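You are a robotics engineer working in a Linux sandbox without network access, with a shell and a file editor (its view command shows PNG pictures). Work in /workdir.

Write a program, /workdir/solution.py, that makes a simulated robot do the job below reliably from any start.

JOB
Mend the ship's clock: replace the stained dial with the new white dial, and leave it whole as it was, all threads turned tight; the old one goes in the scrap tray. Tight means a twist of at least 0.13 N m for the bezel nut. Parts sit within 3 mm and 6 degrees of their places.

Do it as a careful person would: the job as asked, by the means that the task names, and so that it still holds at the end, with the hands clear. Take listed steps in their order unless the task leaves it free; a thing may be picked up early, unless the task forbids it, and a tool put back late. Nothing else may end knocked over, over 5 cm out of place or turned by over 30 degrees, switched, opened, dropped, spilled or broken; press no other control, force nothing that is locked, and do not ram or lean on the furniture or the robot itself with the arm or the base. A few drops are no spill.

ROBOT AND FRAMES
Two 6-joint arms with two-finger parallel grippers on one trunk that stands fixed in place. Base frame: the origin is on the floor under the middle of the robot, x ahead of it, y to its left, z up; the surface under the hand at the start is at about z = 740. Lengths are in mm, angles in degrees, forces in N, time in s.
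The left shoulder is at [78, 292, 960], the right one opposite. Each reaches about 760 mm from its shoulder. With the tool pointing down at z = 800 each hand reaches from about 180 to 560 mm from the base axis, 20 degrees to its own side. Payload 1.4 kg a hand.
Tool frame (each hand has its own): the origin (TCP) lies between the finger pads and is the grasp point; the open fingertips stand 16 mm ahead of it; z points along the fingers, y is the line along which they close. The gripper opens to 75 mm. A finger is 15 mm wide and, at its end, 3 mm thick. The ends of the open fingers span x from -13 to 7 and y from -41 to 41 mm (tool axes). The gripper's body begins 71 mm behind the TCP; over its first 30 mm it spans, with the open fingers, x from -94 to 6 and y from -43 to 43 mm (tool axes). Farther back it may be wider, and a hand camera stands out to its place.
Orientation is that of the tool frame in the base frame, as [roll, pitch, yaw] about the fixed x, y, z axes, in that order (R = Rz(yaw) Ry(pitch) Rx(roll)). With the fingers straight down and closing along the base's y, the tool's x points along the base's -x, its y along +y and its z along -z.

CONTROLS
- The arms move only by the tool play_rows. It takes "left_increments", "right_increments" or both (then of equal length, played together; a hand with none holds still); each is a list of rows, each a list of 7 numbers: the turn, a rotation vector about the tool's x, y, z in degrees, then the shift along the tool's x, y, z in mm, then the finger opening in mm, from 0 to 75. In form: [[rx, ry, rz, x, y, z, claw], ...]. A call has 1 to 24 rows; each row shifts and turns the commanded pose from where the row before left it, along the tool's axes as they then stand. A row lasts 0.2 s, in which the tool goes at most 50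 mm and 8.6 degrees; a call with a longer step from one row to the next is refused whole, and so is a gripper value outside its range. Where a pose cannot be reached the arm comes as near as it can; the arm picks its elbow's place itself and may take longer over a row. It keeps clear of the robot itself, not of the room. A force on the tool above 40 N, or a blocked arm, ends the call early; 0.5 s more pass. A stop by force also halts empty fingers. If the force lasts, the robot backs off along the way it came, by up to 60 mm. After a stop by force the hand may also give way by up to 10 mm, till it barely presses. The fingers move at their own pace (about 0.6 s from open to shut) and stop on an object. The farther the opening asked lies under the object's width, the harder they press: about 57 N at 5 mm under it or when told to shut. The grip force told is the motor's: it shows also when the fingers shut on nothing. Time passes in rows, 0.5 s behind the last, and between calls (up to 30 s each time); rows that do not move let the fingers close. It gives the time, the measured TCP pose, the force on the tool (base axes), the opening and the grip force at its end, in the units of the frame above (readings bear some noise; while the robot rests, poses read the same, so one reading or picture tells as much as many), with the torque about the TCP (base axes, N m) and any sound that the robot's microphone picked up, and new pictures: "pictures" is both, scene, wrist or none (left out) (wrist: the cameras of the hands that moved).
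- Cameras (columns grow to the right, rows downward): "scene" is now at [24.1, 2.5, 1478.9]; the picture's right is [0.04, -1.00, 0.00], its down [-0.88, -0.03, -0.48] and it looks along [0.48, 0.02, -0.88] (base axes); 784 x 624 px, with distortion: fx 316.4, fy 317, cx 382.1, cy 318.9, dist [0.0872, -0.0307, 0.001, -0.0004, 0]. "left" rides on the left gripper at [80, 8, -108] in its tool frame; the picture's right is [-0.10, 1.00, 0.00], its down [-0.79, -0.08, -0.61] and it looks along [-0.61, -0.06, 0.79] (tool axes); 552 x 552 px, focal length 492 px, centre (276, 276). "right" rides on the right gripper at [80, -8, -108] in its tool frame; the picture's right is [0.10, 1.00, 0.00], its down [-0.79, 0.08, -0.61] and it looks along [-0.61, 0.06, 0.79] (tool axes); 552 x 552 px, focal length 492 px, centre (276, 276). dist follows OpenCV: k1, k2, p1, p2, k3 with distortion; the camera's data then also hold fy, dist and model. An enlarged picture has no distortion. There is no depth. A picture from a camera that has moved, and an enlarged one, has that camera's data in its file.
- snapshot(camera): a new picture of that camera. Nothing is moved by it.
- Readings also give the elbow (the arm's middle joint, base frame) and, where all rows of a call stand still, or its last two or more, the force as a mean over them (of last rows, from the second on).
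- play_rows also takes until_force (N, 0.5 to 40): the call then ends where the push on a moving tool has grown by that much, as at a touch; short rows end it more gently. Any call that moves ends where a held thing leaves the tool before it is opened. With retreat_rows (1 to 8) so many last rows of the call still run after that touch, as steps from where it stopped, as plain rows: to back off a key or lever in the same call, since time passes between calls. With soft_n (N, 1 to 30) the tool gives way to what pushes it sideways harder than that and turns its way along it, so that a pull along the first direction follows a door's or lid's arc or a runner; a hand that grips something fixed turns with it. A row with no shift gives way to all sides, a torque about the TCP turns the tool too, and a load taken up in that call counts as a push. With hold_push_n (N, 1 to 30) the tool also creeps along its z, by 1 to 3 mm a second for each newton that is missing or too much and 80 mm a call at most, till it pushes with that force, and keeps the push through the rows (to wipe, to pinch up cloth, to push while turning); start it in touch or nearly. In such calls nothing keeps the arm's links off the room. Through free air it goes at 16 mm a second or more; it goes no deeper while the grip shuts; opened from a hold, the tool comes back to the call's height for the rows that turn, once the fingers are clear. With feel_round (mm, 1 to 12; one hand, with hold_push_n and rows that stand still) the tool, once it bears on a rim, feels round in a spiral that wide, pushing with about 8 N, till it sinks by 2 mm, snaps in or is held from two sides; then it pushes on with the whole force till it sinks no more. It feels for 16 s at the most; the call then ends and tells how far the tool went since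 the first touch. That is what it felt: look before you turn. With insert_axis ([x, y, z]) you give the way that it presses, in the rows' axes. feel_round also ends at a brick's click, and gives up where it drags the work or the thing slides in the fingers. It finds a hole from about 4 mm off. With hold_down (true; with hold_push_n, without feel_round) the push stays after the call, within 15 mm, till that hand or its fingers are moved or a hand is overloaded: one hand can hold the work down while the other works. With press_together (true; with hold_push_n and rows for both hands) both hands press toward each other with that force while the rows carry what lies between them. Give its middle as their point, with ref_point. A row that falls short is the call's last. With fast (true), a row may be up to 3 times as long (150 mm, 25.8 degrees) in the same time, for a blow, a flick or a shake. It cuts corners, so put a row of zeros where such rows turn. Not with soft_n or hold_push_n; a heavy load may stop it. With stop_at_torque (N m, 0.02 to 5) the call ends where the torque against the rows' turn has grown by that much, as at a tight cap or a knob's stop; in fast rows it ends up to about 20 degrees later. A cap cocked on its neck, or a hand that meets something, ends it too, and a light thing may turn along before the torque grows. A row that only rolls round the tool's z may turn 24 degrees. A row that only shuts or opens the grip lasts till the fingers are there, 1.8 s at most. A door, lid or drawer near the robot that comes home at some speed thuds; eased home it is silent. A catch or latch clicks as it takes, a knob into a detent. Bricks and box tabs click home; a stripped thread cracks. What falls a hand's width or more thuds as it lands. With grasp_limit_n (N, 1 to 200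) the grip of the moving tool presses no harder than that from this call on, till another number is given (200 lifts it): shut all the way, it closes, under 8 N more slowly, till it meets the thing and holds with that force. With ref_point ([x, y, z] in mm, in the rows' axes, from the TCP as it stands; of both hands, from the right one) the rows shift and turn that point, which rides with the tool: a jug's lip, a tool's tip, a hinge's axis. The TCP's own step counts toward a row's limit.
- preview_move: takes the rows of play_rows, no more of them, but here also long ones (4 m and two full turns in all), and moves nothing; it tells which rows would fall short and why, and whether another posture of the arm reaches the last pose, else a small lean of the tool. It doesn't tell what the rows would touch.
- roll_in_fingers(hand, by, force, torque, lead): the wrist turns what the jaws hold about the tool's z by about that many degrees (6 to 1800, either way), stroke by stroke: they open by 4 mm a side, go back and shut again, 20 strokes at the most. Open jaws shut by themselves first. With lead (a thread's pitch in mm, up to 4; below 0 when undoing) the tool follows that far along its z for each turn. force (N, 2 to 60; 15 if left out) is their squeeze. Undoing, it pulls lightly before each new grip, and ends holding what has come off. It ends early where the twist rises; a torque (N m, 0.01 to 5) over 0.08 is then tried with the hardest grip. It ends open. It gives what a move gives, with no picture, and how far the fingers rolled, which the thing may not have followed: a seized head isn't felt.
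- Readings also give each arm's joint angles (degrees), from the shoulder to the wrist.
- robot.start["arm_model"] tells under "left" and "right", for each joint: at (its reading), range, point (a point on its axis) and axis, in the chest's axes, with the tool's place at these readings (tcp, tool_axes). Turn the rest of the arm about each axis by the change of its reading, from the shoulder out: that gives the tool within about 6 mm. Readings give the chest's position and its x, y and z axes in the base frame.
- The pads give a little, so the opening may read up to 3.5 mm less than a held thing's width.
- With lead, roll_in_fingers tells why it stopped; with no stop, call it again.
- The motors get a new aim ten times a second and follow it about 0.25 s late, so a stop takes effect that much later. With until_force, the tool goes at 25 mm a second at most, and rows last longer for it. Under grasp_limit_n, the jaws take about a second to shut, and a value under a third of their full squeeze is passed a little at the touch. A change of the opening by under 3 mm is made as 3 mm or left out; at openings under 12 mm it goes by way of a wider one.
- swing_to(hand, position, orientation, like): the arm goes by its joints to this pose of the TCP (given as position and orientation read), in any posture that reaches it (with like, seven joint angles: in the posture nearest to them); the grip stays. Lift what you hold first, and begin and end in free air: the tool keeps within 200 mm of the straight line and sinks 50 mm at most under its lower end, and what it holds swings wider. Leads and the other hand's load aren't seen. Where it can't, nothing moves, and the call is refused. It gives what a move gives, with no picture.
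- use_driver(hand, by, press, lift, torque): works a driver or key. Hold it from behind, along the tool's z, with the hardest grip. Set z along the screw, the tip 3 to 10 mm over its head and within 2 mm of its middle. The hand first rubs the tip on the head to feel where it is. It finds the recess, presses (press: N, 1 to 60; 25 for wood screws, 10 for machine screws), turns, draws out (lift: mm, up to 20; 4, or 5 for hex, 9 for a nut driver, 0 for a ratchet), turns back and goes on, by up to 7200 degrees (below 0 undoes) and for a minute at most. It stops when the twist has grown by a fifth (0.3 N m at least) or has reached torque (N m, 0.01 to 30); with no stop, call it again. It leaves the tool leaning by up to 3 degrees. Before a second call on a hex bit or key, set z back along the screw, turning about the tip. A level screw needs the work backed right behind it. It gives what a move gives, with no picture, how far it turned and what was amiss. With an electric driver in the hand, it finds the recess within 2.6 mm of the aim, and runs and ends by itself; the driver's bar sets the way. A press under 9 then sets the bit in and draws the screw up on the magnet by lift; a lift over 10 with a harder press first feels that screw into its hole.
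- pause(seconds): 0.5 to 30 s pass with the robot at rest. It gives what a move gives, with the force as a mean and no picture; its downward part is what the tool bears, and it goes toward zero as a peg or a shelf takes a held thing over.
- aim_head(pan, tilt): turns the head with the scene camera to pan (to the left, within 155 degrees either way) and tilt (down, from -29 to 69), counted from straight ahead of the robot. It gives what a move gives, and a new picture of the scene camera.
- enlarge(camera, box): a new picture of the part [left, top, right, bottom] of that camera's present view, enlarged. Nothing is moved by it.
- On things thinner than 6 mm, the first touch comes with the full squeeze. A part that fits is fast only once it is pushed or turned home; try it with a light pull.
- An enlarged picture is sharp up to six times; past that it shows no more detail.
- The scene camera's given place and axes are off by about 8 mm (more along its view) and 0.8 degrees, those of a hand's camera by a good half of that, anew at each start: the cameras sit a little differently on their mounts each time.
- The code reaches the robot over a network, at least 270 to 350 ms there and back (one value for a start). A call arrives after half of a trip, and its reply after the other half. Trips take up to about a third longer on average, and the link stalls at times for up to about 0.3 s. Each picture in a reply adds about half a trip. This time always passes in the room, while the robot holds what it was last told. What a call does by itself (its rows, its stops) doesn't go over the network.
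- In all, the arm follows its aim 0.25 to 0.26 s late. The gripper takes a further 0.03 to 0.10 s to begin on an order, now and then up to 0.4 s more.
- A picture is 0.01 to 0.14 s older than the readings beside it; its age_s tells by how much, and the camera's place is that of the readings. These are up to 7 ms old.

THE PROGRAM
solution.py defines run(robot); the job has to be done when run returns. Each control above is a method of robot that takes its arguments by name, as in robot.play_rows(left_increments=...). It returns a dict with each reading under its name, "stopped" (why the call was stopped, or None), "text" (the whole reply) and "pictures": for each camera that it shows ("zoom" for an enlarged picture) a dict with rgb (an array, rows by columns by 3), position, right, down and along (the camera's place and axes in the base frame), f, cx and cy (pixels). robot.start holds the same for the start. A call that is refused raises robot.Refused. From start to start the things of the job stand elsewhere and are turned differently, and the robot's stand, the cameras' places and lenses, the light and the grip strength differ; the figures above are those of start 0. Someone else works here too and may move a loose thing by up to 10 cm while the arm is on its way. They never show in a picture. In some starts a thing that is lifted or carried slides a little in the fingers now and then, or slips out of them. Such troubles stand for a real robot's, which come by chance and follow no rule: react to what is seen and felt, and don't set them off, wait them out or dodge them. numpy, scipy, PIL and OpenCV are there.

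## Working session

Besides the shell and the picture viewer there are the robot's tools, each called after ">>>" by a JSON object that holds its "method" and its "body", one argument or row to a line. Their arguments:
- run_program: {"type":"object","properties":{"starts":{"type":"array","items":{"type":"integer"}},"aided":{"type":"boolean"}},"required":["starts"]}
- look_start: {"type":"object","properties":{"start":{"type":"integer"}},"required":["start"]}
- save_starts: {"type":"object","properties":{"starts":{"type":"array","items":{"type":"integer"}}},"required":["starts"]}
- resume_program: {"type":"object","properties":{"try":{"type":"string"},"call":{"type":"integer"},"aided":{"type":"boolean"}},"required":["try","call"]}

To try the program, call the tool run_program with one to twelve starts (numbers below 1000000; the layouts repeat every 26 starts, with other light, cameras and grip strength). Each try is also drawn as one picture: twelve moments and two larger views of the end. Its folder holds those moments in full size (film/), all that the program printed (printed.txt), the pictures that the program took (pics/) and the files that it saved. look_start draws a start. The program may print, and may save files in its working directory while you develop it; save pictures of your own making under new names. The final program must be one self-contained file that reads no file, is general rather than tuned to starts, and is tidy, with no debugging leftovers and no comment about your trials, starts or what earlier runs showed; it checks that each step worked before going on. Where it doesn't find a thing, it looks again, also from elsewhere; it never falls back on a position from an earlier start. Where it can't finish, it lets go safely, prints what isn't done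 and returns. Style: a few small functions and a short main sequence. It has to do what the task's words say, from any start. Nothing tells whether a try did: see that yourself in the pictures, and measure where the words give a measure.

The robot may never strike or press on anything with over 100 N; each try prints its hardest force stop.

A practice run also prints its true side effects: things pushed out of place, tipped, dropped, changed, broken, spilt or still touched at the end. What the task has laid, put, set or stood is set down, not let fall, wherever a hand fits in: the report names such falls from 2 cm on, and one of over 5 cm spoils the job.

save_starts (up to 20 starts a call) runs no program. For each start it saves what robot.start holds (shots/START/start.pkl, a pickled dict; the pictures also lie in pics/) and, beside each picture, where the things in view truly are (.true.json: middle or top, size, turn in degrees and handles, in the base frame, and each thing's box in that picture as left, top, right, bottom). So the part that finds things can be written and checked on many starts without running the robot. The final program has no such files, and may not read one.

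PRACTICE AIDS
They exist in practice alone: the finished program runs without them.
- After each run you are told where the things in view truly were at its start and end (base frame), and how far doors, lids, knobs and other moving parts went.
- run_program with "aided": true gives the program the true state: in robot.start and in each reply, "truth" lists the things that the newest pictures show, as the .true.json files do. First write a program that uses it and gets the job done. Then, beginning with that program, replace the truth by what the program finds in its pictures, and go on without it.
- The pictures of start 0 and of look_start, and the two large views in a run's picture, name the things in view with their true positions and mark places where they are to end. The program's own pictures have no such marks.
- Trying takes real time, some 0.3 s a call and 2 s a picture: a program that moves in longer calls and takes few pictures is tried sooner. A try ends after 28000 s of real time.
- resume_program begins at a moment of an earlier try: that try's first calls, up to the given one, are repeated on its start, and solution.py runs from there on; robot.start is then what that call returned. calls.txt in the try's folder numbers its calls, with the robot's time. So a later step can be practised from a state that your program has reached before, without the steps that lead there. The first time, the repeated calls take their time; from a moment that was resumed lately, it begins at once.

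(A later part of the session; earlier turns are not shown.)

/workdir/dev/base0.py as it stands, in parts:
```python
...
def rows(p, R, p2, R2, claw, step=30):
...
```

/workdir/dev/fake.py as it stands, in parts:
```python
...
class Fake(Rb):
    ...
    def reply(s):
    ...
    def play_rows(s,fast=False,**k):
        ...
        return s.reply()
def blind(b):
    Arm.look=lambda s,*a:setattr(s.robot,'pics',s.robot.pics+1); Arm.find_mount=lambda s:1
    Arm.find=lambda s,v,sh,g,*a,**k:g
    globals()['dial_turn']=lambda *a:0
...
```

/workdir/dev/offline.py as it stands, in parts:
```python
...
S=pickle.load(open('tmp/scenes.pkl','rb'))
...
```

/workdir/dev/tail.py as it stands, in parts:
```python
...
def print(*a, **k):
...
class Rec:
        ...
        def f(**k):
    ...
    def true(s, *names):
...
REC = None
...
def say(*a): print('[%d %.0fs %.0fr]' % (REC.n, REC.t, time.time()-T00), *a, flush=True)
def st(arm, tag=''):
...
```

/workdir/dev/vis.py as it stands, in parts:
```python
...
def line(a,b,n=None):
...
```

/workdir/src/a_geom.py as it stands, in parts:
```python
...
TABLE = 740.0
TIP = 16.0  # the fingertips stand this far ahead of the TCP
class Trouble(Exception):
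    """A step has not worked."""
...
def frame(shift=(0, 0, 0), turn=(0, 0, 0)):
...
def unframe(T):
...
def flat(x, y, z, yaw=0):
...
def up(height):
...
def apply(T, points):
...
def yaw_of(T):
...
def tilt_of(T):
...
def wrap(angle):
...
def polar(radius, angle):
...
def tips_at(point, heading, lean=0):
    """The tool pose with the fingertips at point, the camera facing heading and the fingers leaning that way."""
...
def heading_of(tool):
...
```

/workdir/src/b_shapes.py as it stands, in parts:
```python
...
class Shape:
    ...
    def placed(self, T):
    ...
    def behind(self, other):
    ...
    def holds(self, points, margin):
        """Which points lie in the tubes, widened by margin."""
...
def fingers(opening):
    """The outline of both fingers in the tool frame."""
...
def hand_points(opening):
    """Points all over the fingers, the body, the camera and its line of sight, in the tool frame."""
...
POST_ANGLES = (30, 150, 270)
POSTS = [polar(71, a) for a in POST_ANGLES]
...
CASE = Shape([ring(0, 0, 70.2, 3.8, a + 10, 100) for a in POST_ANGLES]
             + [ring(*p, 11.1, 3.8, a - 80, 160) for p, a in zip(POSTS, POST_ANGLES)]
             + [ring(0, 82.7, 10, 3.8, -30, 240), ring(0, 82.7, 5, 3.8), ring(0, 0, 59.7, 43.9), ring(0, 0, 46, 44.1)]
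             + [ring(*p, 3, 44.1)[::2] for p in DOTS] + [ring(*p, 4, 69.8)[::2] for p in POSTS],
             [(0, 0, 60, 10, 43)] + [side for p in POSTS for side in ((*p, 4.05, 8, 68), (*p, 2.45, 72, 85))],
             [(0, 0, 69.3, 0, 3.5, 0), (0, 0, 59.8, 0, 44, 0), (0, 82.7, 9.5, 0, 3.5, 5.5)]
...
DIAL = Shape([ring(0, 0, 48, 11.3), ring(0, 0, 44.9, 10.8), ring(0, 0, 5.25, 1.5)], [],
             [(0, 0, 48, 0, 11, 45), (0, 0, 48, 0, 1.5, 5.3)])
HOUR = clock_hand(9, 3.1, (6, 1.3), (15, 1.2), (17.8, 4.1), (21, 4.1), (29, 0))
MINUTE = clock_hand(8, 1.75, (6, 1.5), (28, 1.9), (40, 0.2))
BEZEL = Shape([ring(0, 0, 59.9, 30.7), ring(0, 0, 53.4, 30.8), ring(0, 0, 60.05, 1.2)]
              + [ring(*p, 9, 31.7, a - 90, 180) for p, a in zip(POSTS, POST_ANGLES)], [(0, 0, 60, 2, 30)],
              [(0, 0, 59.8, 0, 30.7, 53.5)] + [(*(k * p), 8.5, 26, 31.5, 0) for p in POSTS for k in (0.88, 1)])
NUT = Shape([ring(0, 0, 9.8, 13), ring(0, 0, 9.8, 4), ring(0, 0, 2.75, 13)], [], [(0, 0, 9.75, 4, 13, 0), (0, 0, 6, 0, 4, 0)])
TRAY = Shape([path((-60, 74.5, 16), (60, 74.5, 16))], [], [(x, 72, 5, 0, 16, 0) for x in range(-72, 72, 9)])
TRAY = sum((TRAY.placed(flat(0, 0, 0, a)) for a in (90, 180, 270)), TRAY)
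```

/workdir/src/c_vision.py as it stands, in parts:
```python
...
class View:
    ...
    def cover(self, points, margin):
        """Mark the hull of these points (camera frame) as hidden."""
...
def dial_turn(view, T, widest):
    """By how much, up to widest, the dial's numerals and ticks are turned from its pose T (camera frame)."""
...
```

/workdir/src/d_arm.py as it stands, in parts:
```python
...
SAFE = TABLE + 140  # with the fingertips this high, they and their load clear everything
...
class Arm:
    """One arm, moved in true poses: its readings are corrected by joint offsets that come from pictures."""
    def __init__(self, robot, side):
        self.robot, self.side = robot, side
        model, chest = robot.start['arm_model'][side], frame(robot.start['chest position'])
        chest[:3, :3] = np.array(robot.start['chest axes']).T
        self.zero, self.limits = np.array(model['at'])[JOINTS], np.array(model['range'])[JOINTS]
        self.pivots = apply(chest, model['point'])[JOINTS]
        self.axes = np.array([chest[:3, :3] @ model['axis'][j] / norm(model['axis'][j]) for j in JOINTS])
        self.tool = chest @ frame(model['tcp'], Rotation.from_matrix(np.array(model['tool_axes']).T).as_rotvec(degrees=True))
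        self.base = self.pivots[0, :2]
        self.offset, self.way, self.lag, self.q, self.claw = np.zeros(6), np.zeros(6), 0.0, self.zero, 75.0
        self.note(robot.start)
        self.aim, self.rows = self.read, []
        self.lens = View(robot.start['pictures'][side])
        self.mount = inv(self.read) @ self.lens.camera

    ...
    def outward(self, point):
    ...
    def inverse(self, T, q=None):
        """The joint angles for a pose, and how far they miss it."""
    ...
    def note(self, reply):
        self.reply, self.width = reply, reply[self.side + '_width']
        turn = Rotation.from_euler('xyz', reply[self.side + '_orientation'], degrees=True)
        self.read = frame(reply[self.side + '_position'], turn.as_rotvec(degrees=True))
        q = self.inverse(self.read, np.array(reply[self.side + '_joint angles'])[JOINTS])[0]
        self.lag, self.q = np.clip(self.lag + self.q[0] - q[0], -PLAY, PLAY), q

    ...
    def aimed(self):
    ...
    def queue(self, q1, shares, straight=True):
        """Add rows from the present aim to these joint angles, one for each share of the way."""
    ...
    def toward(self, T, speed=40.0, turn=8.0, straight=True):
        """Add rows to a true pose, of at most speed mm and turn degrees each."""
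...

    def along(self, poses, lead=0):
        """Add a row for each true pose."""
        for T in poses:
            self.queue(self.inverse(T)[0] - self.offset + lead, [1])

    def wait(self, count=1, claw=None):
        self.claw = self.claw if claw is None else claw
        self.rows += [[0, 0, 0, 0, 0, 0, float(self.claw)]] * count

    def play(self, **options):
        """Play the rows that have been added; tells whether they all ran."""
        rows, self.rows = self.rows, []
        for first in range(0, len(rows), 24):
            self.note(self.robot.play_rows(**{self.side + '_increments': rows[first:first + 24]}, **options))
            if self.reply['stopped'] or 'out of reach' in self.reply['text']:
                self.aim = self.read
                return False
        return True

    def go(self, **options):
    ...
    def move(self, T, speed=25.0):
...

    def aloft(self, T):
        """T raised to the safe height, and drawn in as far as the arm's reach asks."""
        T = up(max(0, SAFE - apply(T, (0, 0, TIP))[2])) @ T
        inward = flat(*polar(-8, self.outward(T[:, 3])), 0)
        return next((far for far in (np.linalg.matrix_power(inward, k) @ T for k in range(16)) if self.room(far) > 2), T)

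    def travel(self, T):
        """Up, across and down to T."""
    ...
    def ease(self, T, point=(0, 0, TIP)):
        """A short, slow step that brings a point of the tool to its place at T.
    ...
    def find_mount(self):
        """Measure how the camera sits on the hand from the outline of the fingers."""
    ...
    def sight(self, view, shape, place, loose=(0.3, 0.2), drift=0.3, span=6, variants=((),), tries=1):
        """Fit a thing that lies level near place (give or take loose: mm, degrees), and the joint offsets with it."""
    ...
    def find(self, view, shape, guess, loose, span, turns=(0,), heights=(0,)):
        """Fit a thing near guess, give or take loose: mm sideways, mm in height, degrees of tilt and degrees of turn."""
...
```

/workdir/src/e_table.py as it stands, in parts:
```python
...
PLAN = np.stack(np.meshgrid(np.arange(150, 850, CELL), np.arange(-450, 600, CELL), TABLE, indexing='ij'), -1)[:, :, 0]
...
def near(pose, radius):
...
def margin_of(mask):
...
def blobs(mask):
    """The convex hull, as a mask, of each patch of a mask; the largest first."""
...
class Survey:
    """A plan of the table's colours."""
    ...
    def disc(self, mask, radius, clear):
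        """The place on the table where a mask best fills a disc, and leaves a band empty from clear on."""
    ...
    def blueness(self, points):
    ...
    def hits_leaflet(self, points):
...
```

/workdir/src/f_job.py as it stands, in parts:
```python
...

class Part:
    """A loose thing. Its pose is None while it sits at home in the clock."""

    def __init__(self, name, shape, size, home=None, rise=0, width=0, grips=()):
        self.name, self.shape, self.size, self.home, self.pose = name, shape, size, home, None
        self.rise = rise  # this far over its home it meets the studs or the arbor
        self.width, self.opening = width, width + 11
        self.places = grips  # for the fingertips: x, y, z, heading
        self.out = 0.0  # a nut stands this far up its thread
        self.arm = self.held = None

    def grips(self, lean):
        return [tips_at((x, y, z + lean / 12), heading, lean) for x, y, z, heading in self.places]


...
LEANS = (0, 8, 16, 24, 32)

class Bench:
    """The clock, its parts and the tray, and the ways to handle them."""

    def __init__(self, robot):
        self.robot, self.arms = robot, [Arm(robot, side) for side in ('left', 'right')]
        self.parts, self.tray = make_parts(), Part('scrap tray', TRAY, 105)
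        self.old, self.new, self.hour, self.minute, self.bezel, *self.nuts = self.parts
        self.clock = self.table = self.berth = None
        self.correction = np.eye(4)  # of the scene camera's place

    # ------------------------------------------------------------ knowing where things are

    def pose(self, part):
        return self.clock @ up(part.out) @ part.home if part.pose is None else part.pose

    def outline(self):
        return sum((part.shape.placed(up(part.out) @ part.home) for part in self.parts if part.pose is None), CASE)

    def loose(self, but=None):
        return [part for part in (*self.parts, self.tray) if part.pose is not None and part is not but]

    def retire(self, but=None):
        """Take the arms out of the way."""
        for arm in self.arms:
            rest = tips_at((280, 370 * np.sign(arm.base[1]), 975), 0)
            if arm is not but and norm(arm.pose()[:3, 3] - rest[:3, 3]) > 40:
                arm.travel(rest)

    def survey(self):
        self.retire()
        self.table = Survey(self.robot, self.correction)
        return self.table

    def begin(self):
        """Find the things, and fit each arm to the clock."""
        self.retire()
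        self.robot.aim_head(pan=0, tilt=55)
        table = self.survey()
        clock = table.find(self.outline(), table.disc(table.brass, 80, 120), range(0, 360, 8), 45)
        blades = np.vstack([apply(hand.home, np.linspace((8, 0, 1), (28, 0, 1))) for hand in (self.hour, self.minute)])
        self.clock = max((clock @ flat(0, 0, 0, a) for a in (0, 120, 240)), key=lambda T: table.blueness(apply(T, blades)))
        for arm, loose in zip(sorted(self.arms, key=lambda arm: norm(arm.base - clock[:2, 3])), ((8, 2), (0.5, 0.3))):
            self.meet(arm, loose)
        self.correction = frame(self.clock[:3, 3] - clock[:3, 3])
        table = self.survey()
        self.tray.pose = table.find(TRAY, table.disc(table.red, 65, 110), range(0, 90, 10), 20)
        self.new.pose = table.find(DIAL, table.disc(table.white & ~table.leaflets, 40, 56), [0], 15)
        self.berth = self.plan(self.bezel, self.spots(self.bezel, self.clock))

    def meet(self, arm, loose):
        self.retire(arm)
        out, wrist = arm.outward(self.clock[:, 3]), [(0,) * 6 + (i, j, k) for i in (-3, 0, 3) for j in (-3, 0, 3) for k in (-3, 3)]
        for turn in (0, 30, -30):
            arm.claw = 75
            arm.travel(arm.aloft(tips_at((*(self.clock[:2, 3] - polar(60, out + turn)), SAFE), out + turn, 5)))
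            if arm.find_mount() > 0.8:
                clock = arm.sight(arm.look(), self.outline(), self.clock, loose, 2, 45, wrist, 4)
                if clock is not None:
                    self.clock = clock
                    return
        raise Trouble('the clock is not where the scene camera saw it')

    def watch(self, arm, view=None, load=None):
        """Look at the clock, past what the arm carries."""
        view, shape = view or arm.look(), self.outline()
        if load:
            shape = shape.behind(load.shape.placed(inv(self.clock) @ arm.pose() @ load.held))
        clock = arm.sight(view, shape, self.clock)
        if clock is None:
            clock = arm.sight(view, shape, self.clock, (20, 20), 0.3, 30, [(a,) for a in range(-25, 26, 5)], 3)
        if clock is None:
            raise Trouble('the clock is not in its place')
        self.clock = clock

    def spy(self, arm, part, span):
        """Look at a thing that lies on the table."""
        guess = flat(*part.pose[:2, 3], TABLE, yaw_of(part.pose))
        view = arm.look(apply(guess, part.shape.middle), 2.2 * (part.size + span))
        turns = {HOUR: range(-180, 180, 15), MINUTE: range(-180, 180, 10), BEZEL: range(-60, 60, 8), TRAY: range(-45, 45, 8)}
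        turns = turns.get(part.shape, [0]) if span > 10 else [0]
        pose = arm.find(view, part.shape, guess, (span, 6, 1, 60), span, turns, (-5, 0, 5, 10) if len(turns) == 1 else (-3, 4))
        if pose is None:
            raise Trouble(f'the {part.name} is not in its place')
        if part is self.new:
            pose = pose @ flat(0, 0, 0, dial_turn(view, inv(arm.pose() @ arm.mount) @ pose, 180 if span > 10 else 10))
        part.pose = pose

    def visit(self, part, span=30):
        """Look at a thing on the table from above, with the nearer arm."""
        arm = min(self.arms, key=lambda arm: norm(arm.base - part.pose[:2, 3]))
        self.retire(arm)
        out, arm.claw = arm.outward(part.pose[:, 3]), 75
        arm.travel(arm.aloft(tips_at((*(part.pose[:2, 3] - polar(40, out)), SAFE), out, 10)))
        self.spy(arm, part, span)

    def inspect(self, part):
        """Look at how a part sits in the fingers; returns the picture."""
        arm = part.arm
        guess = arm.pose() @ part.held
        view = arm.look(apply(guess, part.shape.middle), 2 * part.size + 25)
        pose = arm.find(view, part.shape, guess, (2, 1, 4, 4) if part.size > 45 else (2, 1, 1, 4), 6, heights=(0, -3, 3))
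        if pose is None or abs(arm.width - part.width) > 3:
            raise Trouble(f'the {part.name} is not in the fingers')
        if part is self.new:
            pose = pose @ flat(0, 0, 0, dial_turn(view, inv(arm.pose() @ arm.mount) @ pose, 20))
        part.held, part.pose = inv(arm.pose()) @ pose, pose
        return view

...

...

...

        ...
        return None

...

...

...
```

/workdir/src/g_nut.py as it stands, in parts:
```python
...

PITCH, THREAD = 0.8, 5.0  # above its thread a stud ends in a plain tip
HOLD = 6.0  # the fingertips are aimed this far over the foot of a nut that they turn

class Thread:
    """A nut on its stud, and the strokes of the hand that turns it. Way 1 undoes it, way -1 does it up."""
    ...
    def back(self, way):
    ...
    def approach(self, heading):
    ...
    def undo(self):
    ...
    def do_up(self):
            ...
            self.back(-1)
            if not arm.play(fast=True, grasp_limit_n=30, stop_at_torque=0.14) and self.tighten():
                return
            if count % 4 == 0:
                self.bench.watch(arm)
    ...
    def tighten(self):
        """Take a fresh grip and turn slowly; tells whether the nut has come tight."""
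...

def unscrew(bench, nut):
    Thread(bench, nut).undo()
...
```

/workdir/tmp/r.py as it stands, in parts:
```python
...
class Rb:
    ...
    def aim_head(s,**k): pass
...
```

```bash
cd /workdir && cp -r src tmp/src_before19 && python - <<'E'
s=open('src/b_shapes.py').read()
s=s.replace("(0, 0, 48, 0, 1.5, 5.3)])","(0, 0, 48, -1.6, 1.5, 5.3)])")
open('src/b_shapes.py','w').write(s)

s=open('src/d_arm.py').read()
s=s.replace('''    def along(self, poses, lead=0):
        """Add a row for each true pose."""
        for T in poses:
            self.queue(self.inverse(T)[0] - self.offset + lead, [1])
''','''    def along(self, poses, lead=0):
        """Add a row for each true pose, with the joints aimed off it by lead."""
        for T in poses:
            self.queue(self.inverse(T)[0] - self.offset + lead, [1])

    def rub(self):
        """Add rows in which the wrist leads the fingertips round in a shrinking spiral."""
        q = self.aimed()
        for k, size in enumerate([*np.linspace(1.6, 0.5, 22), 0]):
            self.queue(q + np.r_[0, 0, 0, polar(size, 50 * k), size * np.sin(1.4 * k)], [1])
''')
s=s.replace('''            self.note(self.robot.play_rows(**{self.side + '_increments': rows[first:first + 24]}, **options))
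''','''            self.note(self.robot.play_rows(**{self.side + '_increments': rows[first:first + 24]}, **options))
''')
open('src/d_arm.py','w').write(s)

s=open('src/f_job.py').read()
a=s.index("class Bench:"); 
head=s[:a]
s=head+'''class Bench:
    """The clock, its parts and the tray, and the ways to handle them."""

    def __init__(self, robot):
        self.robot, self.arms = robot, [Arm(robot, side) for side in ('left', 'right')]
        self.parts, self.tray = make_parts(), Part('scrap tray', TRAY, 105)
        self.old, self.new, self.hour, self.minute, self.bezel, *self.nuts = self.parts
        self.clock = self.table = self.berth = self.clutter = None
        self.correction = np.eye(4)  # of the scene camera's place

    # ------------------------------------------------------------ knowing where things are

    def pose(self, part):
        return self.clock @ up(part.out) @ part.home if part.pose is None else part.pose

    def outline(self):
        return sum((part.shape.placed(up(part.out) @ part.home) for part in self.parts if part.pose is None), CASE)

    def loose(self, but=None):
        return [part for part in (*self.parts, self.tray) if part.pose is not None and part is not but]

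    def nearest(self, pose):
        return sorted(self.arms, key=lambda arm: norm(arm.base - pose[:2, 3]))

    def retire(self, but=None):
        """Take the arms out of the way."""
        for arm in self.arms:
            rest = tips_at((280, 370 * np.sign(arm.base[1]), 975), 0)
            if arm is not but and norm(arm.pose()[:3, 3] - rest[:3, 3]) > 40:
                arm.travel(rest)

    def survey(self):
        self.retire()
        self.table = Survey(self.robot, self.correction)
        return self.table

    def begin(self, pan, tilt):
        """Find the things, and fit each arm to the clock."""
        self.retire()
        self.robot.aim_head(pan=pan, tilt=tilt)
        self.correction, self.new.pose = np.eye(4), np.eye(4)
        table = self.survey()
        clock = table.find(self.outline(), table.disc(table.brass, 80, 120), range(0, 360, 8), 45)
        blades = np.vstack([apply(hand.home, np.linspace((8, 0, 1), (28, 0, 1))) for hand in (self.hour, self.minute)])
        self.clock = max((clock @ flat(0, 0, 0, a) for a in (0, 120, 240)), key=lambda T: table.blueness(apply(T, blades)))
        for arm, loose in zip(self.nearest(clock), ((8, 2), (0.5, 0.3))):
            self.meet(arm, loose)
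        self.correction = frame(self.clock[:3, 3] - clock[:3, 3])
        table = self.survey()
        self.tray.pose = table.find(TRAY, table.disc(table.red, 65, 110), range(0, 90, 10), 20)
        self.new.pose = table.find(DIAL, table.disc(table.white & ~table.leaflets, 40, 56), [0], 15)
        self.clutter = (margin_of(~table.things) < 10) & ~near(self.tray.pose, 120) & ~near(self.new.pose, 70)
        self.berth = self.plan(self.bezel, self.spots(self.bezel))

    def meet(self, arm, loose, load=None):
        """Look at the clock from above, however far off the arm's readings are."""
        self.retire(arm)
        out, wrist = arm.outward(self.clock[:, 3]), [(0,) * 6 + (i, j, k) for i in (-3, 0, 3) for j in (-3, 0, 3) for k in (-3, 3)]
        for turn in (0, 30, -30):
            arm.claw = 75
            arm.travel(arm.aloft(tips_at((*(self.clock[:2, 3] - polar(60, out + turn)), SAFE), out + turn, 5)))
            if arm.find_mount() > 0.8:
                clock = arm.sight(arm.look(), self.outline(), self.clock, loose, 2, 45, wrist, 4)
                if clock is not None:
                    self.clock = clock
                    return
        raise Trouble('the clock is not in sight')

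    def watch(self, arm, past=None):
        """Look at the clock, maybe past a loose part."""
        view, shape = arm.look(), self.outline()
        if past:
            shape = shape.behind(past.shape.placed(inv(self.clock) @ past.pose))
        clock = arm.sight(view, shape, self.clock)
        if clock is None:
            clock = arm.sight(view, shape, self.clock, (20, 20), 0.3, 30, [(a,) for a in range(-25, 26, 5)], 3)
        if clock is None:
            raise Trouble('the clock is not in its place')
        self.clock = clock

    def view_of(self, arm, part, guess, span):
        """A picture of what lies near guess, in which other nuts are covered."""
        view = arm.look(apply(guess, part.shape.middle), 2.2 * (part.size + span))
        for nut in self.nuts:
            rim = apply(inv(arm.pose() @ arm.mount) @ self.pose(nut), NUT.edges[:, :3])
            if nut is not part and rim[:, 2].min() > 50:
                view.cover(rim, 8)
        return view

    def found(self, arm, part, view, pose, widest):
        """Take note of a fitted pose; the new dial's turn is read from its face."""
        if part is self.new:
            pose = pose @ flat(0, 0, 0, dial_turn(view, inv(arm.pose() @ arm.mount) @ pose, widest))
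        part.pose = pose

    def spy(self, arm, part, span):
        """Look at a thing that lies on the table."""
        guess = flat(*part.pose[:2, 3], TABLE, yaw_of(part.pose))
        view, turns = self.view_of(arm, part, guess, span), part.turns if span > 10 else [0]
        pose = arm.find(view, part.shape, guess, (span, 6, 1, 60), span, turns, (-5, 0, 5, 10) if len(turns) == 1 else (-3, 4))
        if pose is None:
            raise Trouble(f'the {part.name} is not in its place')
        self.found(arm, part, view, pose, 180 if span > 10 else 10)

    def gauge(self, arm, part):
        """Look at a part that lies in the clock; tells how far it is off its home, or None if it is not there."""
        home = self.clock @ part.home
        view = self.view_of(arm, part, home, 8)
        pose = arm.find(view, part.shape, home, (1, 4, 1.5, 20), 4, heights=(0, 3, 6, 9))
        if pose is None or norm(pose[:2, 3] - home[:2, 3]) > 4:
            return None
        self.found(arm, part, view, pose, 20)
        off = norm(apply(part.pose, part.marks) - apply(home, part.marks), axis=1).max()
        part.pose, part.out = None, float(np.clip(pose[2, 3] - home[2, 3], 0, THREAD)) if part in self.nuts else 0.0
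        return off

    def inspect(self, part):
        """Look at how a part sits in the fingers."""
        arm = part.arm
        guess = arm.pose() @ part.held
        view = self.view_of(arm, part, guess, 8)
        pose = arm.find(view, part.shape, guess, (2, 1.5, 4 if part.size > 45 else 1.5, 6), 6, heights=(0, -3, 3))
        if pose is None or not part.gripped():
            raise Trouble(f'the {part.name} is not in the fingers')
        self.found(arm, part, view, pose, 20)
        part.held = inv(arm.pose()) @ part.pose

    def visit(self, part, place):
        """Look for a thing near a place, from above; tells whether it is there."""
        load = next((other for other in self.parts if other.arm), None)
        arm, last = load.arm if load else self.nearest(place)[0], part.pose
        out = arm.outward(place[:, 3])
        tool = arm.aloft(tips_at((*(place[:2, 3] - polar(40, out)), SAFE), out, 10) @ frame((0, 1.3 * load.held[1, 3] if load else 0, 0)))
        if arm.room(tool) < 1 or self.table.hits_leaflet(apply(tool, hand_points(75))):
            return False
        self.retire(arm)
        arm.claw = 0 if load else 75
        arm.travel(tool)
        part.pose = flat(*place[:3, 3], yaw_of(last))
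        try:
            self.spy(arm, part, 45)
        except Trouble:
            part.pose = last
        return part.pose is not last

    def strays(self, part):
        """The places near a lost part where the scene camera sees something unknown."""
        known = sum((near(other.pose, other.size + 12) for other in self.loose(part)), self.clutter | near(self.clock, 85))
        places = [flat(*PLAN[blob].mean(0)) for blob in blobs(self.survey().things & ~known & near(part.pose, 300))]
        yield from sorted(places, key=lambda place: norm(place[:2, 3] - part.pose[:2, 3]))[:4]

    def in_clock(self, part):
        """Look for a part at its home; tells whether it is there."""
        arm = self.nearest(self.clock)[0]
        self.meet(arm, (3, 3))
        arm.travel(arm.aloft(tips_at(apply(self.clock @ part.home, (0, 0, 0)), arm.outward(self.clock[:, 3]), 5)))
        self.watch(arm)
        return self.gauge(arm, part) is not None

    def seek(self, part):
        """Find a thing: where it last was, in the clock, where the scene camera sees something, or round about."""
        last = part.pose = self.pose(part)
        if self.in_clock(part) if norm(last[:2, 3] - self.clock[:2, 3]) < 85 else self.visit(part, last):
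            return
        round_about = [frame((*polar(radius, a), 0)) @ last for radius in (80, 150) for a in range(0, 360, 4800 // radius)]
        if not any(self.visit(part, place) for places in (self.strays(part), round_about) for place in places):
            raise Trouble(f'the {part.name} is lost')

    # ------------------------------------------------------------ planning

    def obstacles(self, part):
        others = [other.shape.placed(self.pose(other)) for other in (*self.parts, self.tray) if other is not part]
        return sum(others, CASE.placed(self.clock))

    def allows(self, arm, part, tool, spare):
        """Whether the arm can bring its hand to this pose from above, with something to spare."""
        points = apply(tool, hand_points(part.opening))
        return (not self.obstacles(part).holds(points, 1.5 + spare / 4).any() and not self.table.hits_leaflet(points)
                and min(arm.room(tool), arm.room(up(part.rise + 20) @ tool)) > spare)

    def plan(self, part, goals):
        """An arm, a grip and one of goals(arm, grip), such that it can take the part from where it is to there."""
        start = self.pose(part)
        for spare in (12, 3):
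            for lean in LEANS:
                options = [(arm, grip) for arm in self.arms for grip in part.grips(lean)]
                for arm, grip in sorted(options, key=lambda option: strain(option[0], start @ option[1])):
                    if self.allows(arm, part, start @ grip, spare):
                        for goal in goals(arm, grip):
                            if self.allows(arm, part, goal @ grip, spare):
                                return arm, grip, goal
        return None

    def destination(self, part, goals):
        """One of the goals that suits the grip in which a part is held."""
        arm, grip = part.arm, inv(part.held)
        for spare in (12, 1):
            for goal in goals(arm, grip):
                if self.allows(arm, part, goal @ grip, spare):
                    return goal
        raise Trouble(f'there is no place for the {part.name}')

    def spots(self, part):
        """Goals on the free mat near the clock. The bezel's berth is kept free."""
        taken = [(self.clock, 82)] + [(other.pose, min(other.size, 80)) for other in self.loose(part)]
        if self.berth and self.bezel.pose is None and part is not self.bezel:
            taken.append((self.berth[2], 90))
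        things = self.table.things & ~near(self.pose(part), part.size + 20 if part.pose is not None else 0)
        room = margin_of((PLAN[..., 0] > 170) & ~sum((near(*circle) for circle in taken), things))[::4, ::4] - part.size
        fits = (room > min(6, 68 - part.size)) & (margin_of(self.table.area)[::4, ::4] > 25)
        places = PLAN[::4, ::4][fits]
        costs = norm(places[:, :2] - self.clock[:2, 3], axis=1) + 12 * np.maximum(0, 30 - room[fits])

        def goals(arm, grip):
            reach, tried = norm(places[:, :2] - arm.base, axis=1), []
            for place in places[np.argsort(costs + 5 * np.maximum(0, abs(reach - 360) - 80))]:
                if len(tried) < 8 and all(norm(place - other) > 35 for other in tried):
                    tried.append(place)
                    for goal in turned(flat(*place), arm, grip):
                        edges = apply(goal, part.shape.edges[:, :3])
                        if edges[:, 0].min() > 175 and not self.obstacles(part).holds(edges, 8).any():
                            yield goal
        return goals

    # ------------------------------------------------------------ handling

    def take(self, arm, part, grip):
        """Close the fingers on a part."""
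        self.retire(arm)
        arm.claw = part.opening
        arm.travel(up(part.rise + 20) @ self.pose(part) @ grip)
        for span, heights in ((25, (14,)), (5, (6, 0))):
            self.watch(arm) if part.pose is None else self.spy(arm, part, span)
            for height in heights:
                arm.ease(up(height) @ self.pose(part) @ grip)
        if part is self.hour and part.pose is None:
            arm.slide(-8)
        arm.grip(0)
        part.arm, part.held = arm, inv(arm.pose()) @ self.pose(part)
        part.held[1, 3] = inv(grip)[1, 3]
        if not part.gripped():
            raise Trouble(f'the fingers have missed the {part.name}')

    def lift(self, part):
        """Draw a part up, never with the clock's weight. A tight hour hand is prised up: the fingertips rock on the dial."""
        arm, start = part.arm, part.arm.pose()
        for rock in (0, 5, 10, 15, 0):
            gained = arm.pose()[2, 3] - start[2, 3]
            if gained > part.rise + 4:
                part.pose = arm.pose() @ part.held
                return
            if part is self.hour and rock and gained < 3:
                arm.along(up(12) @ start @ frame((7, 0, TIP), (0, -rock * share, 0)) @ frame((-7, 0, -TIP))
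                          for share in (0, 0.3, 0.6, 1, 1, 0.5, 0))
            arm.move(up(gained + 22) @ start, 5)
        raise Trouble(f'the {part.name} does not come up')

    def release(self, part):
        """Take the pressure off, open and rise."""
        arm = part.arm
        part.pose = arm.pose() @ part.held
        arm.toward(up(-1) @ arm.pose(), 12)
        arm.wait(2)
        arm.grip(part.opening)
        part.arm = None
        arm.move(up(20) @ arm.pose(), 8)

    def set_down(self, part, goal):
        part.arm.toward(up(12) @ goal @ inv(part.held), 8)
        part.arm.move(up(-10) @ goal @ inv(part.held), 3)
        self.release(part)

    def lay(self, part, goal):
        """Carry a part to goal and set it down there."""
        arm = part.arm
        arm.travel(up(30) @ goal @ inv(part.held))
        self.inspect(part)
        self.set_down(part, goal)
        self.spy(arm, part, 8)

    def height(self, part):
        """How far a held part stands over its home, at the most."""
        return (apply(inv(self.clock @ part.home) @ part.arm.pose() @ part.held, part.marks) - part.marks)[:, 2].max() - part.out

    def hover(self, part, goal):
        """Bring a held part over the studs or the arbor, and line it up with goal (clock frame)."""
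        arm = part.arm
        arm.travel(self.clock @ up(part.rise + 20) @ goal @ inv(part.held))
        for gaps in ((10,), (6, 3)):
            self.inspect(part)
            self.watch(arm, part)
            for gap in gaps:
                arm.ease(self.clock @ up(part.rise + gap) @ goal @ inv(part.held), part.held[:3, 3])

    def lower(self, part, goal):
        """Let a hovering part down in short steps. Where it stands on an edge, it is rubbed round till it drops."""
        arm = part.arm
        lead, shift, stalled = arm.aimed() - arm.q, np.zeros(3), False
        for _ in range(16):
            before = self.height(part)
            arm.along((self.clock @ frame(shift) @ up(before - depth) @ goal @ inv(part.held) for depth in (2, 4.5, 7, 7)), lead)
            if stalled:
                arm.rub()
            arm.go()
            rubbed, stalled = stalled, before - self.height(part) < 4
            if stalled:
                self.inspect(part)
                self.watch(arm, part)
                if self.height(part) < part.slack:
                    return
            if rubbed and stalled:
                shift[:2] += 0.7 * (goal - inv(self.clock) @ part.pose)[:2, 3]
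        raise Trouble(f'the {part.name} does not go home')

    def press(self, part):
        """Push a clock hand on till it snaps."""
        arm = part.arm
        for _ in range(10):
            if 'heard: snap' in arm.reply['text']:
                return
            if arm.reply[arm.side + '_force'][2] < 32:
                arm.slide(-8)
        raise Trouble(f'the {part.name} does not snap on')

    def seat(self, part, goal):
        """Set a held part into the clock, at goal in its frame."""
        arm = part.arm
        arm.heard.clear()
        self.hover(part, goal)
        self.lower(part, goal)
        if part in (self.hour, self.minute):
            self.press(part)
        self.release(part)
        self.watch(arm, part)
        off = self.gauge(arm, part)
        if off is None or (off > 2.5 and part not in self.nuts):
            raise Trouble(f'the {part.name} does not sit right')

    def carry(self, part, goals):
        """Take a part up, with a grip that suits one of the goals. If none does, move the part on the mat first."""
        plan = self.plan(part, goals)
        if plan is None:
            raise Trouble(f'no grip serves for the {part.name}')
        self.take(plan[0], part, plan[1])
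        self.lift(part)
        self.inspect(part)

    def let_go(self):
        """Set down what is held, and take the hands up out of the work."""
        for part in self.parts:
            if part.gripped():
                try:
                    if part.pose is None or self.height(part) < part.rise + 10:
                        self.lift(part)
                    goal = self.destination(part, self.spots(part))
                    part.arm.travel(up(30) @ goal @ inv(part.held))
                    self.set_down(part, goal)
                except Trouble:
                    pass
            if part.arm:
                part.pose, part.arm = part.arm.pose() @ part.held, None
        for arm in self.arms:
            if arm.pose()[2, 3] < SAFE:
                arm.toward(arm.pose(), 12)
                arm.wait(2)
                arm.wait(3, max(arm.claw, min(75, arm.width + 11)))
                arm.toward(up(25) @ arm.pose(), 8)
                arm.play(grasp_limit_n=200)


def strain(arm, tool):
    """How awkward a pose is for an arm."""
    return abs(wrap(heading_of(tool) - arm.outward(tool[:, 3]))) + max(0, norm(tool[:2, 3] - arm.base) - 400)


def turned(place, arm, grip):
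    """The poses at a place in which a grip faces more or less outward from the arm."""
    return [flat(*place[:3, 3], arm.outward(place[:, 3]) + roll - heading_of(grip)) for roll in (0, 30, -30, 60, -60, 88, -88)]


'''
s=s.replace('''        arm = part.arm
        for _ in range(10):
            if 'heard: snap' in arm.reply['text']:
                return
''','''        arm = part.arm
        for _ in range(10):
            if 'snap' in arm.heard:
                return
''').replace("        arm.heard.clear()\n","        arm.heard = ''\n").replace(" If none does, move the part on the mat first.","").replace("def meet(self, arm, loose, load=None):","def meet(self, arm, loose):")
a=s.index("class Part:"); b=s.index("LEANS =")
s=s[:a]+'''PITCH, THREAD = 0.8, 5.0  # of a stud; above its thread it ends in a plain tip


class Part:
    """A loose thing. Its pose is None while it sits at home in the clock."""

    def __init__(self, name, shape, size, turns=(0,), home=None, rise=0, width=0, grips=(), marks=((0, 0, 0),), slack=2.0):
        self.name, self.shape, self.size, self.turns, self.home = name, shape, size, turns, home
        self.rise = rise  # this far over its home it meets the studs or the arbor
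        self.width, self.opening = width, width + 11
        self.places = grips  # for the fingertips: x, y, z, heading
        self.marks, self.slack = np.array(marks), slack  # it is down when these points are within slack of their height
        self.out = 0.0  # a nut stands this far up its thread
        self.pose = self.arm = self.held = None

    def grips(self, lean):
        return [tips_at((x, y, z + lean / 12), heading, lean) for x, y, z, heading in self.places]

    def gripped(self):
        return self.arm is not None and abs(self.arm.width - self.width) < min(3, 0.6 * self.width)


def make_parts():
    by_rim = [(*polar(46.5, a), 3.5, a + side) for a in range(0, 360, 10) if abs(a - 90) > 15 for side in (-90, 90)]
    by_wall = [(*polar(56.7, a + side * off), 26, a + side * (off + 90)) for a in POST_ANGLES for side in (-1, 1) for off in (30, 45)]
    by_hub, by_knurl = [(0, 0, 2.5, a) for a in (0, 180)], [(0, 0, 4, a) for a in range(0, 360, 20)]
    round_rim, blade = [(*polar(48, a), 0) for a in range(0, 360, 90)], [(0, 0, 0), (25, 0, 0)]
    return ([Part(name, DIAL, 52, [0], up(44), 18, 3, by_rim, round_rim) for name in ('stained dial', 'white dial')]
            + [Part('hour hand', HOUR, 30, range(-180, 180, 15), flat(0, 0, 47, 145), 15, 12, by_hub, blade, 4.5),
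               Part('minute hand', MINUTE, 41, range(-180, 180, 10), flat(0, 0, 56, 30), 6, 12, by_hub, blade, 3.5),
               Part('bezel', BEZEL, 80, range(-60, 60, 8), up(44), 16, 6.5, by_wall, round_rim, 3)]
            + [Part('bezel nut', NUT, 10, [0], flat(*post, 76), 5, 19, by_knurl) for post in POSTS])


'''+s[b:]
s=s.replace("Part('scrap tray', TRAY, 105)","Part('scrap tray', TRAY, 105, range(-45, 45, 8))")
open('src/f_job.py','w').write(s)

s=open('src/d_arm.py').read()
s=s.replace("""        self.note(robot.start)
        self.aim, self.rows""","""        self.heard = ''
        self.note(robot.start)
        self.aim, self.rows""")
s=s.replace("""        turn = Rotation.from_euler('xyz', reply""","""        self.heard += ''.join(line for line in reply['text'].splitlines() if line.startswith('heard'))
        turn = Rotation.from_euler('xyz', reply""")
s=s.replace('''    def aloft(self, T):''','''    def slide(self, height):
        """Move the aim straight up or down, slowly."""
        self.queue(self.inverse(up(height) @ self.aim)[0], [0.3, 0.7, 1, 1])
        self.go()

    def aloft(self, T):''')
open('src/d_arm.py','w').write(s)

s=open('src/g_nut.py').read()
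s=s.replace("PITCH, THREAD = 0.8, 5.0  # above its thread a stud ends in a plain tip\n","")
s=s[:s.index("def unscrew(")]
open('src/g_nut.py','w').write(s)
open('src/h_main.py','w').write('''# ---------------------------------------------------------------- the steps of the job

def put_aside(bench, part):
    bench.carry(part, bench.spots(part))
    bench.lay(part, bench.destination(part, bench.spots(part)))


def unscrew(bench, nut):
    if nut.pose is None:
        Thread(bench, nut).undo()
        bench.lift(nut)
        bench.inspect(nut)
        bench.lay(nut, bench.destination(nut, bench.spots(nut)))


def take_off(bench, part):
    if part.pose is None:
        put_aside(bench, part)


def scrap(bench, dial):
    def goals(arm, grip):
        return turned(up(4) @ bench.tray.pose, arm, grip)
    fetch(bench, dial, goals)
    bench.seek(bench.tray)
    bench.lay(dial, bench.destination(dial, goals))
    bench.seek(bench.tray)
    if abs((inv(bench.tray.pose) @ dial.pose)[:2, 3]).max() > 24:
        raise Trouble('the stained dial is not in the tray')


def fetch(bench, part, goals):
    """Take a part up for one of the goals; if no grip serves, by way of another place on the mat."""
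    if not bench.plan(part, goals):
        put_aside(bench, part)
    bench.carry(part, goals)


def install(bench, part):
    if part is bench.new and part.pose is not None:
        bench.seek(part)
    fetch(bench, part, lambda arm, grip: [bench.clock @ part.home])
    bench.seat(part, part.home)


def screw_on(bench, nut):
    def goals(arm, grip):
        return turned(bench.clock @ up(THREAD) @ nut.home, arm, grip)
    if nut.pose is not None:
        nut.out = THREAD
        fetch(bench, nut, goals)
        bench.seat(nut, inv(bench.clock) @ bench.destination(nut, goals))
    Thread(bench, nut).do_up()


def attempt(bench, step, part):
    """Do a step. After a mishap, set down what is held, find the part and try again."""
    for count in range(6):
        try:
            if count:
                bench.let_go()
                bench.seek(part)
            return step(bench, part)
        except (Trouble, bench.robot.Refused) as trouble:
            print(f'{step.__name__}: {trouble}')
    raise Trouble(f'{step.__name__} has failed for the {part.name}')


def look_round(bench):
    for pan, tilt in ((0, 55), (8, 58), (-8, 52)):
        try:
            return bench.begin(pan, tilt)
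        except Trouble as trouble:
            print(f'look_round: {trouble}')
    raise Trouble('the things of the job were not found')


def job(bench):
    return ([(unscrew, nut) for nut in bench.nuts] + [(take_off, part) for part in (bench.bezel, bench.minute, bench.hour)]
            + [(scrap, bench.old)] + [(install, part) for part in (bench.new, bench.hour, bench.minute, bench.bezel)]
            + [(screw_on, nut) for nut in bench.nuts])


def run(robot):
    bench = Bench(robot)
    steps = job(bench)
    try:
        look_round(bench)
        while steps:
            attempt(bench, *steps[0])
            del steps[0]
        print('The clock is mended.')
    except Trouble as trouble:
        print(f'{trouble}. Not done:', ', '.join(f'{step.__name__} ({part.name})' for step, part in steps))
        bench.let_go()
    bench.retire()
''')
s=open('src/g_nut.py').read()
s=s.replace("""            if not arm.play(fast=True, grasp_limit_n=30, stop_at_torque=0.14) and self.tighten():
                return
""","""            if not arm.play(fast=True, grasp_limit_n=30, stop_at_torque=0.14) and self.tighten():
                return self.verify()
""")
s=s.rstrip()+'''

    def verify(self):
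        """See that the tight nut is down on the bezel."""
        bench, arm, nut = self.bench, self.arm, self.nut
        arm.move(up(25) @ arm.pose(), 8)
        nut.out = 0.0
        bench.watch(arm)
        if bench.gauge(arm, nut) is None or nut.out > 2:
            raise Trouble('a nut is not down on the bezel')
        nut.out = 0.0


'''
open('src/g_nut.py','w').write(s)
E
cat > dev/x2.py <<'E'
def tr(*n): say(REC.true(*n))
def rel(part):
    return unframe(inv(B.clock @ up(part.out) @ part.home) @ part.arm.pose() @ part.held)
def trace(cls, *names):
    for name in names:
        def wrapf(f, name=name):
            def g(self, *a, **k):
                r = f(self, *a, **k)
                part = next((x for x in a if isinstance(x, Part)), getattr(self, 'nut', None))
                arm = next((x for x in a if isinstance(x, Arm)), None) or getattr(self, 'arm', None) or (part and part.arm)
                tag = name + ' ' + (part.name if part else '') + (' -> %s' % r if name in ('gauge', 'visit', 'tighten', 'comes_off') else '')
                if part and part.arm: tag += ' rel%s h=%.1f' % (rel(part), B.height(part))
                st(arm, tag) if arm else say(tag)
                return r
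            return g
        setattr(cls, name, wrapf(getattr(cls, name)))
trace(Bench, 'take', 'lift', 'release', 'hover', 'lower', 'press', 'gauge', 'visit')
trace(Thread, 'approach', 'comes_off', 'tighten')
_play = Arm.play
def play(self, **k):
    import sys
    n = len(self.rows); ok = _play(self, **k); f = sys._getframe(2); caller = f.f_code.co_name
    if caller == 'slide': f = sys._getframe(3); caller = f.f_code.co_name
    if caller in ('lower', 'press'): p = f.f_locals['part']; say('  %s rows %d' % (caller, n), rel(p), 'h=%.1f' % B.height(p), 'F', self.reply[self.side+'_force'])
    elif k.get('stop_at_torque') or k.get('fast'): say('  stroke', ok, apply(self.pose(), (0, 0, TIP))-(0, 0, TABLE), '%.0f' % heading_of(self.pose()), self.width, self.reply['stopped'] or '')
    return ok
Arm.play = play
def state(b):
    return dict(parts=[(p.pose, p.out) for p in (*b.parts, b.tray)], b={k: getattr(b, k) for k in ('clock', 'correction', 'clutter')},
                arms=[{k: v for k, v in vars(a).items() if k not in ('robot', 'lens', 'reply')} for a in b.arms], berth=b.berth and b.berth[2],
                table={k: v for k, v in vars(b.table).items() if k != 'view'})
_attempt = attempt; STEP = 0; STATES = {}
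def attempt(b, step, part):
    global STEP
    STATES[REC.n] = (STEP, state(b)); pickle.dump(STATES, open('states.pkl', 'wb'))
    say('STEP', STEP, step.__name__, part.name); _attempt(b, step, part); STEP += 1
    say('DONE', [x for x in REC.true(part.name, 'case')], unframe(b.pose(part)))
def main(robot):
    global B, STEP
    if 'RESUME' in globals():
        run_, n = RESUME; now = robot.start; robot.start = pickle.load(open('/workdir/runs/%s/log.pkl' % run_, 'rb'))[0]; robot.n0 = n
        b = B = Bench(robot); STEP, S = pickle.load(open('/workdir/runs/%s/states.pkl' % run_, 'rb'))[n]
        for p, (p.pose, p.out) in zip((*b.parts, b.tray), S['parts']): pass
        vars(b).update(S['b']); b.berth = (0, 0, S['berth']) if S['berth'] is not None else None
        for a, d in zip(b.arms, S['arms']): vars(a).update(d)
        b.table = Survey.__new__(Survey); vars(b.table).update(S['table'])
    else:
        b = B = Bench(robot); look_round(b); say('begun', unframe(b.clock), [a.offset for a in b.arms]); tr('case', 'white')
    try:
        for step, part in job(b)[STEP:]: attempt(b, step, part)
        say('ALL DONE'); builtins.print('ALL DONE')
    except Trouble as e: say('GAVE UP', e); builtins.print('GAVE UP', e); b.let_go()
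    b.retire()
E
python - <<'E'
s=open('/workdir/dev/fake.py').read()
s=s[:s.index("def blind(b):")]+'''def blind():
    def look(s,*a):
        s.robot.pics+=1; return s.lens
    Arm.look=look; Arm.find_mount=lambda s:1; Bench.view_of=lambda s,arm,*a:look(arm)
    Arm.find=lambda s,v,sh,g,*a,**k:g
    globals()['dial_turn']=lambda *a:0
def fake(k):
    r=Fake(k); b=Bench(r); blind()
    T={x['name']:x for x in S[k][2] if 'centre' in x}; c=np.mean([x['centre'] for x in S[k][2] if x['name']=='bezel nut'],0)
    Arm.sight=lambda *a,**k:flat(*c[:2],TABLE,T['clock case']['yaw']); b.begin(0,55)
    b.new.pose=flat(*T['white dial']['centre'][:2],TABLE,T['white dial']['yaw'])
    return r,b
if __name__=='__main__':
  Bench.lower=lambda s,part,goal:part.arm.move(up(-s.height(part))@part.arm.pose()); Bench.press=lambda s,p:0
  def do_up(s):
      s.approach(s.ends[1]); s.turn(-1); s.back(-1); s.arm.go(fast=True); s.tighten(); s.nut.out=0; s.verify()
  Thread.do_up=do_up
  _take=Bench.take
  def take(s,arm,part,grip):
      print(part.name[:4]+'%s%.0f'%(arm.side[0],180-tilt_of(grip)),end=' '); _take(s,arm,part,grip)
  Bench.take=take
  for k in [int(a) for a in sys.argv[1:]] or sorted(S):
    t0=time.time(); r,b=fake(k); print('==',k,end=' ')
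    try:
      for step,part in job(b): r.cur=part; attempt(b,step,part)
    except Trouble as e: print('  TROUBLE',e)
    print('  calls',r.n,'pics',r.pics,'sim',int(r.t),'cpu',int(time.time()-t0))
'''
open('/workdir/dev/fake.py','w').write(s)
E
nproc; (python dev/fake.py 0 1 2 3 4 5 6 7 8 9 10 11 2>&1 | cut -c1-400 | head -40)
```

```text
2
== 0 bezel0 minul0 hourl0 stair0 whitl16 hourl0 minul0 bezel0 bezel0 bezel0 bezel0   calls 239 pics 124 sim 705 cpu 14
== 1 bezel0 minul8 hourl0 stair0 whitl0 hourl0 minul8 bezel0 bezer16 bezel16 bezel0   calls 253 pics 126 sim 724 cpu 47
== 2 bezel0 minul0 hourl0 stair0 whitl0 hourl0 minul0 bezel0 bezel0 bezel0 bezel0   calls 241 pics 124 sim 703 cpu 12
== 3 bezel0 minul0 hourl0 stair0 whitl0 hourl0 minul0 bezel0 bezel0 bezel0 bezer0   calls 243 pics 124 sim 719 cpu 12
== 4 bezer0 minur0 hourr0 stair0 whitl0 hourr0 minur0 bezer0 bezer0 bezel0 bezer0   calls 244 pics 124 sim 718 cpu 9
== 5 bezer0 minur0 hourr0 stair0 whitl0 hourr0 minur0 bezer0 bezer0 bezel0 bezel0   calls 241 pics 124 sim 711 cpu 9
== 6 bezel0 minul0 hourr0 stair0 whitl0 hourr0 minul0 bezel0 bezel0 bezel0 bezel0   calls 268 pics 131 sim 747 cpu 15
== 7 bezer0 minur0 hourr0 stair0 whitl0 hourr0 minur0 bezel0 bezer0 bezel0 bezel0   calls 247 pics 124 sim 727 cpu 8
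== 8 bezel0 minul0 hourl0 stair0 whitl0 hourl0 minul0 bezel0 bezel0 bezel0 bezel0   calls 242 pics 124 sim 705 cpu 11
== 9 bezel0 minul0 hourl0 stair0 whitl0 hourl0 minul0 bezel0 bezel8 bezel0 bezer0   calls 246 pics 124 sim 723 cpu 16
== 10 bezel0 minul0 hourl0 stair0 whitl0 hourl0 minul0 bezel0 bezel0 bezel0 bezel0   calls 238 pics 124 sim 702 cpu 10
== 11 bezel0 minul0 hourl0 stair0 whitl0 hourl0 minul0 bezel0 bezel0 bezel0 bezel0   calls 240 pics 124 sim 701 cpu 9
```

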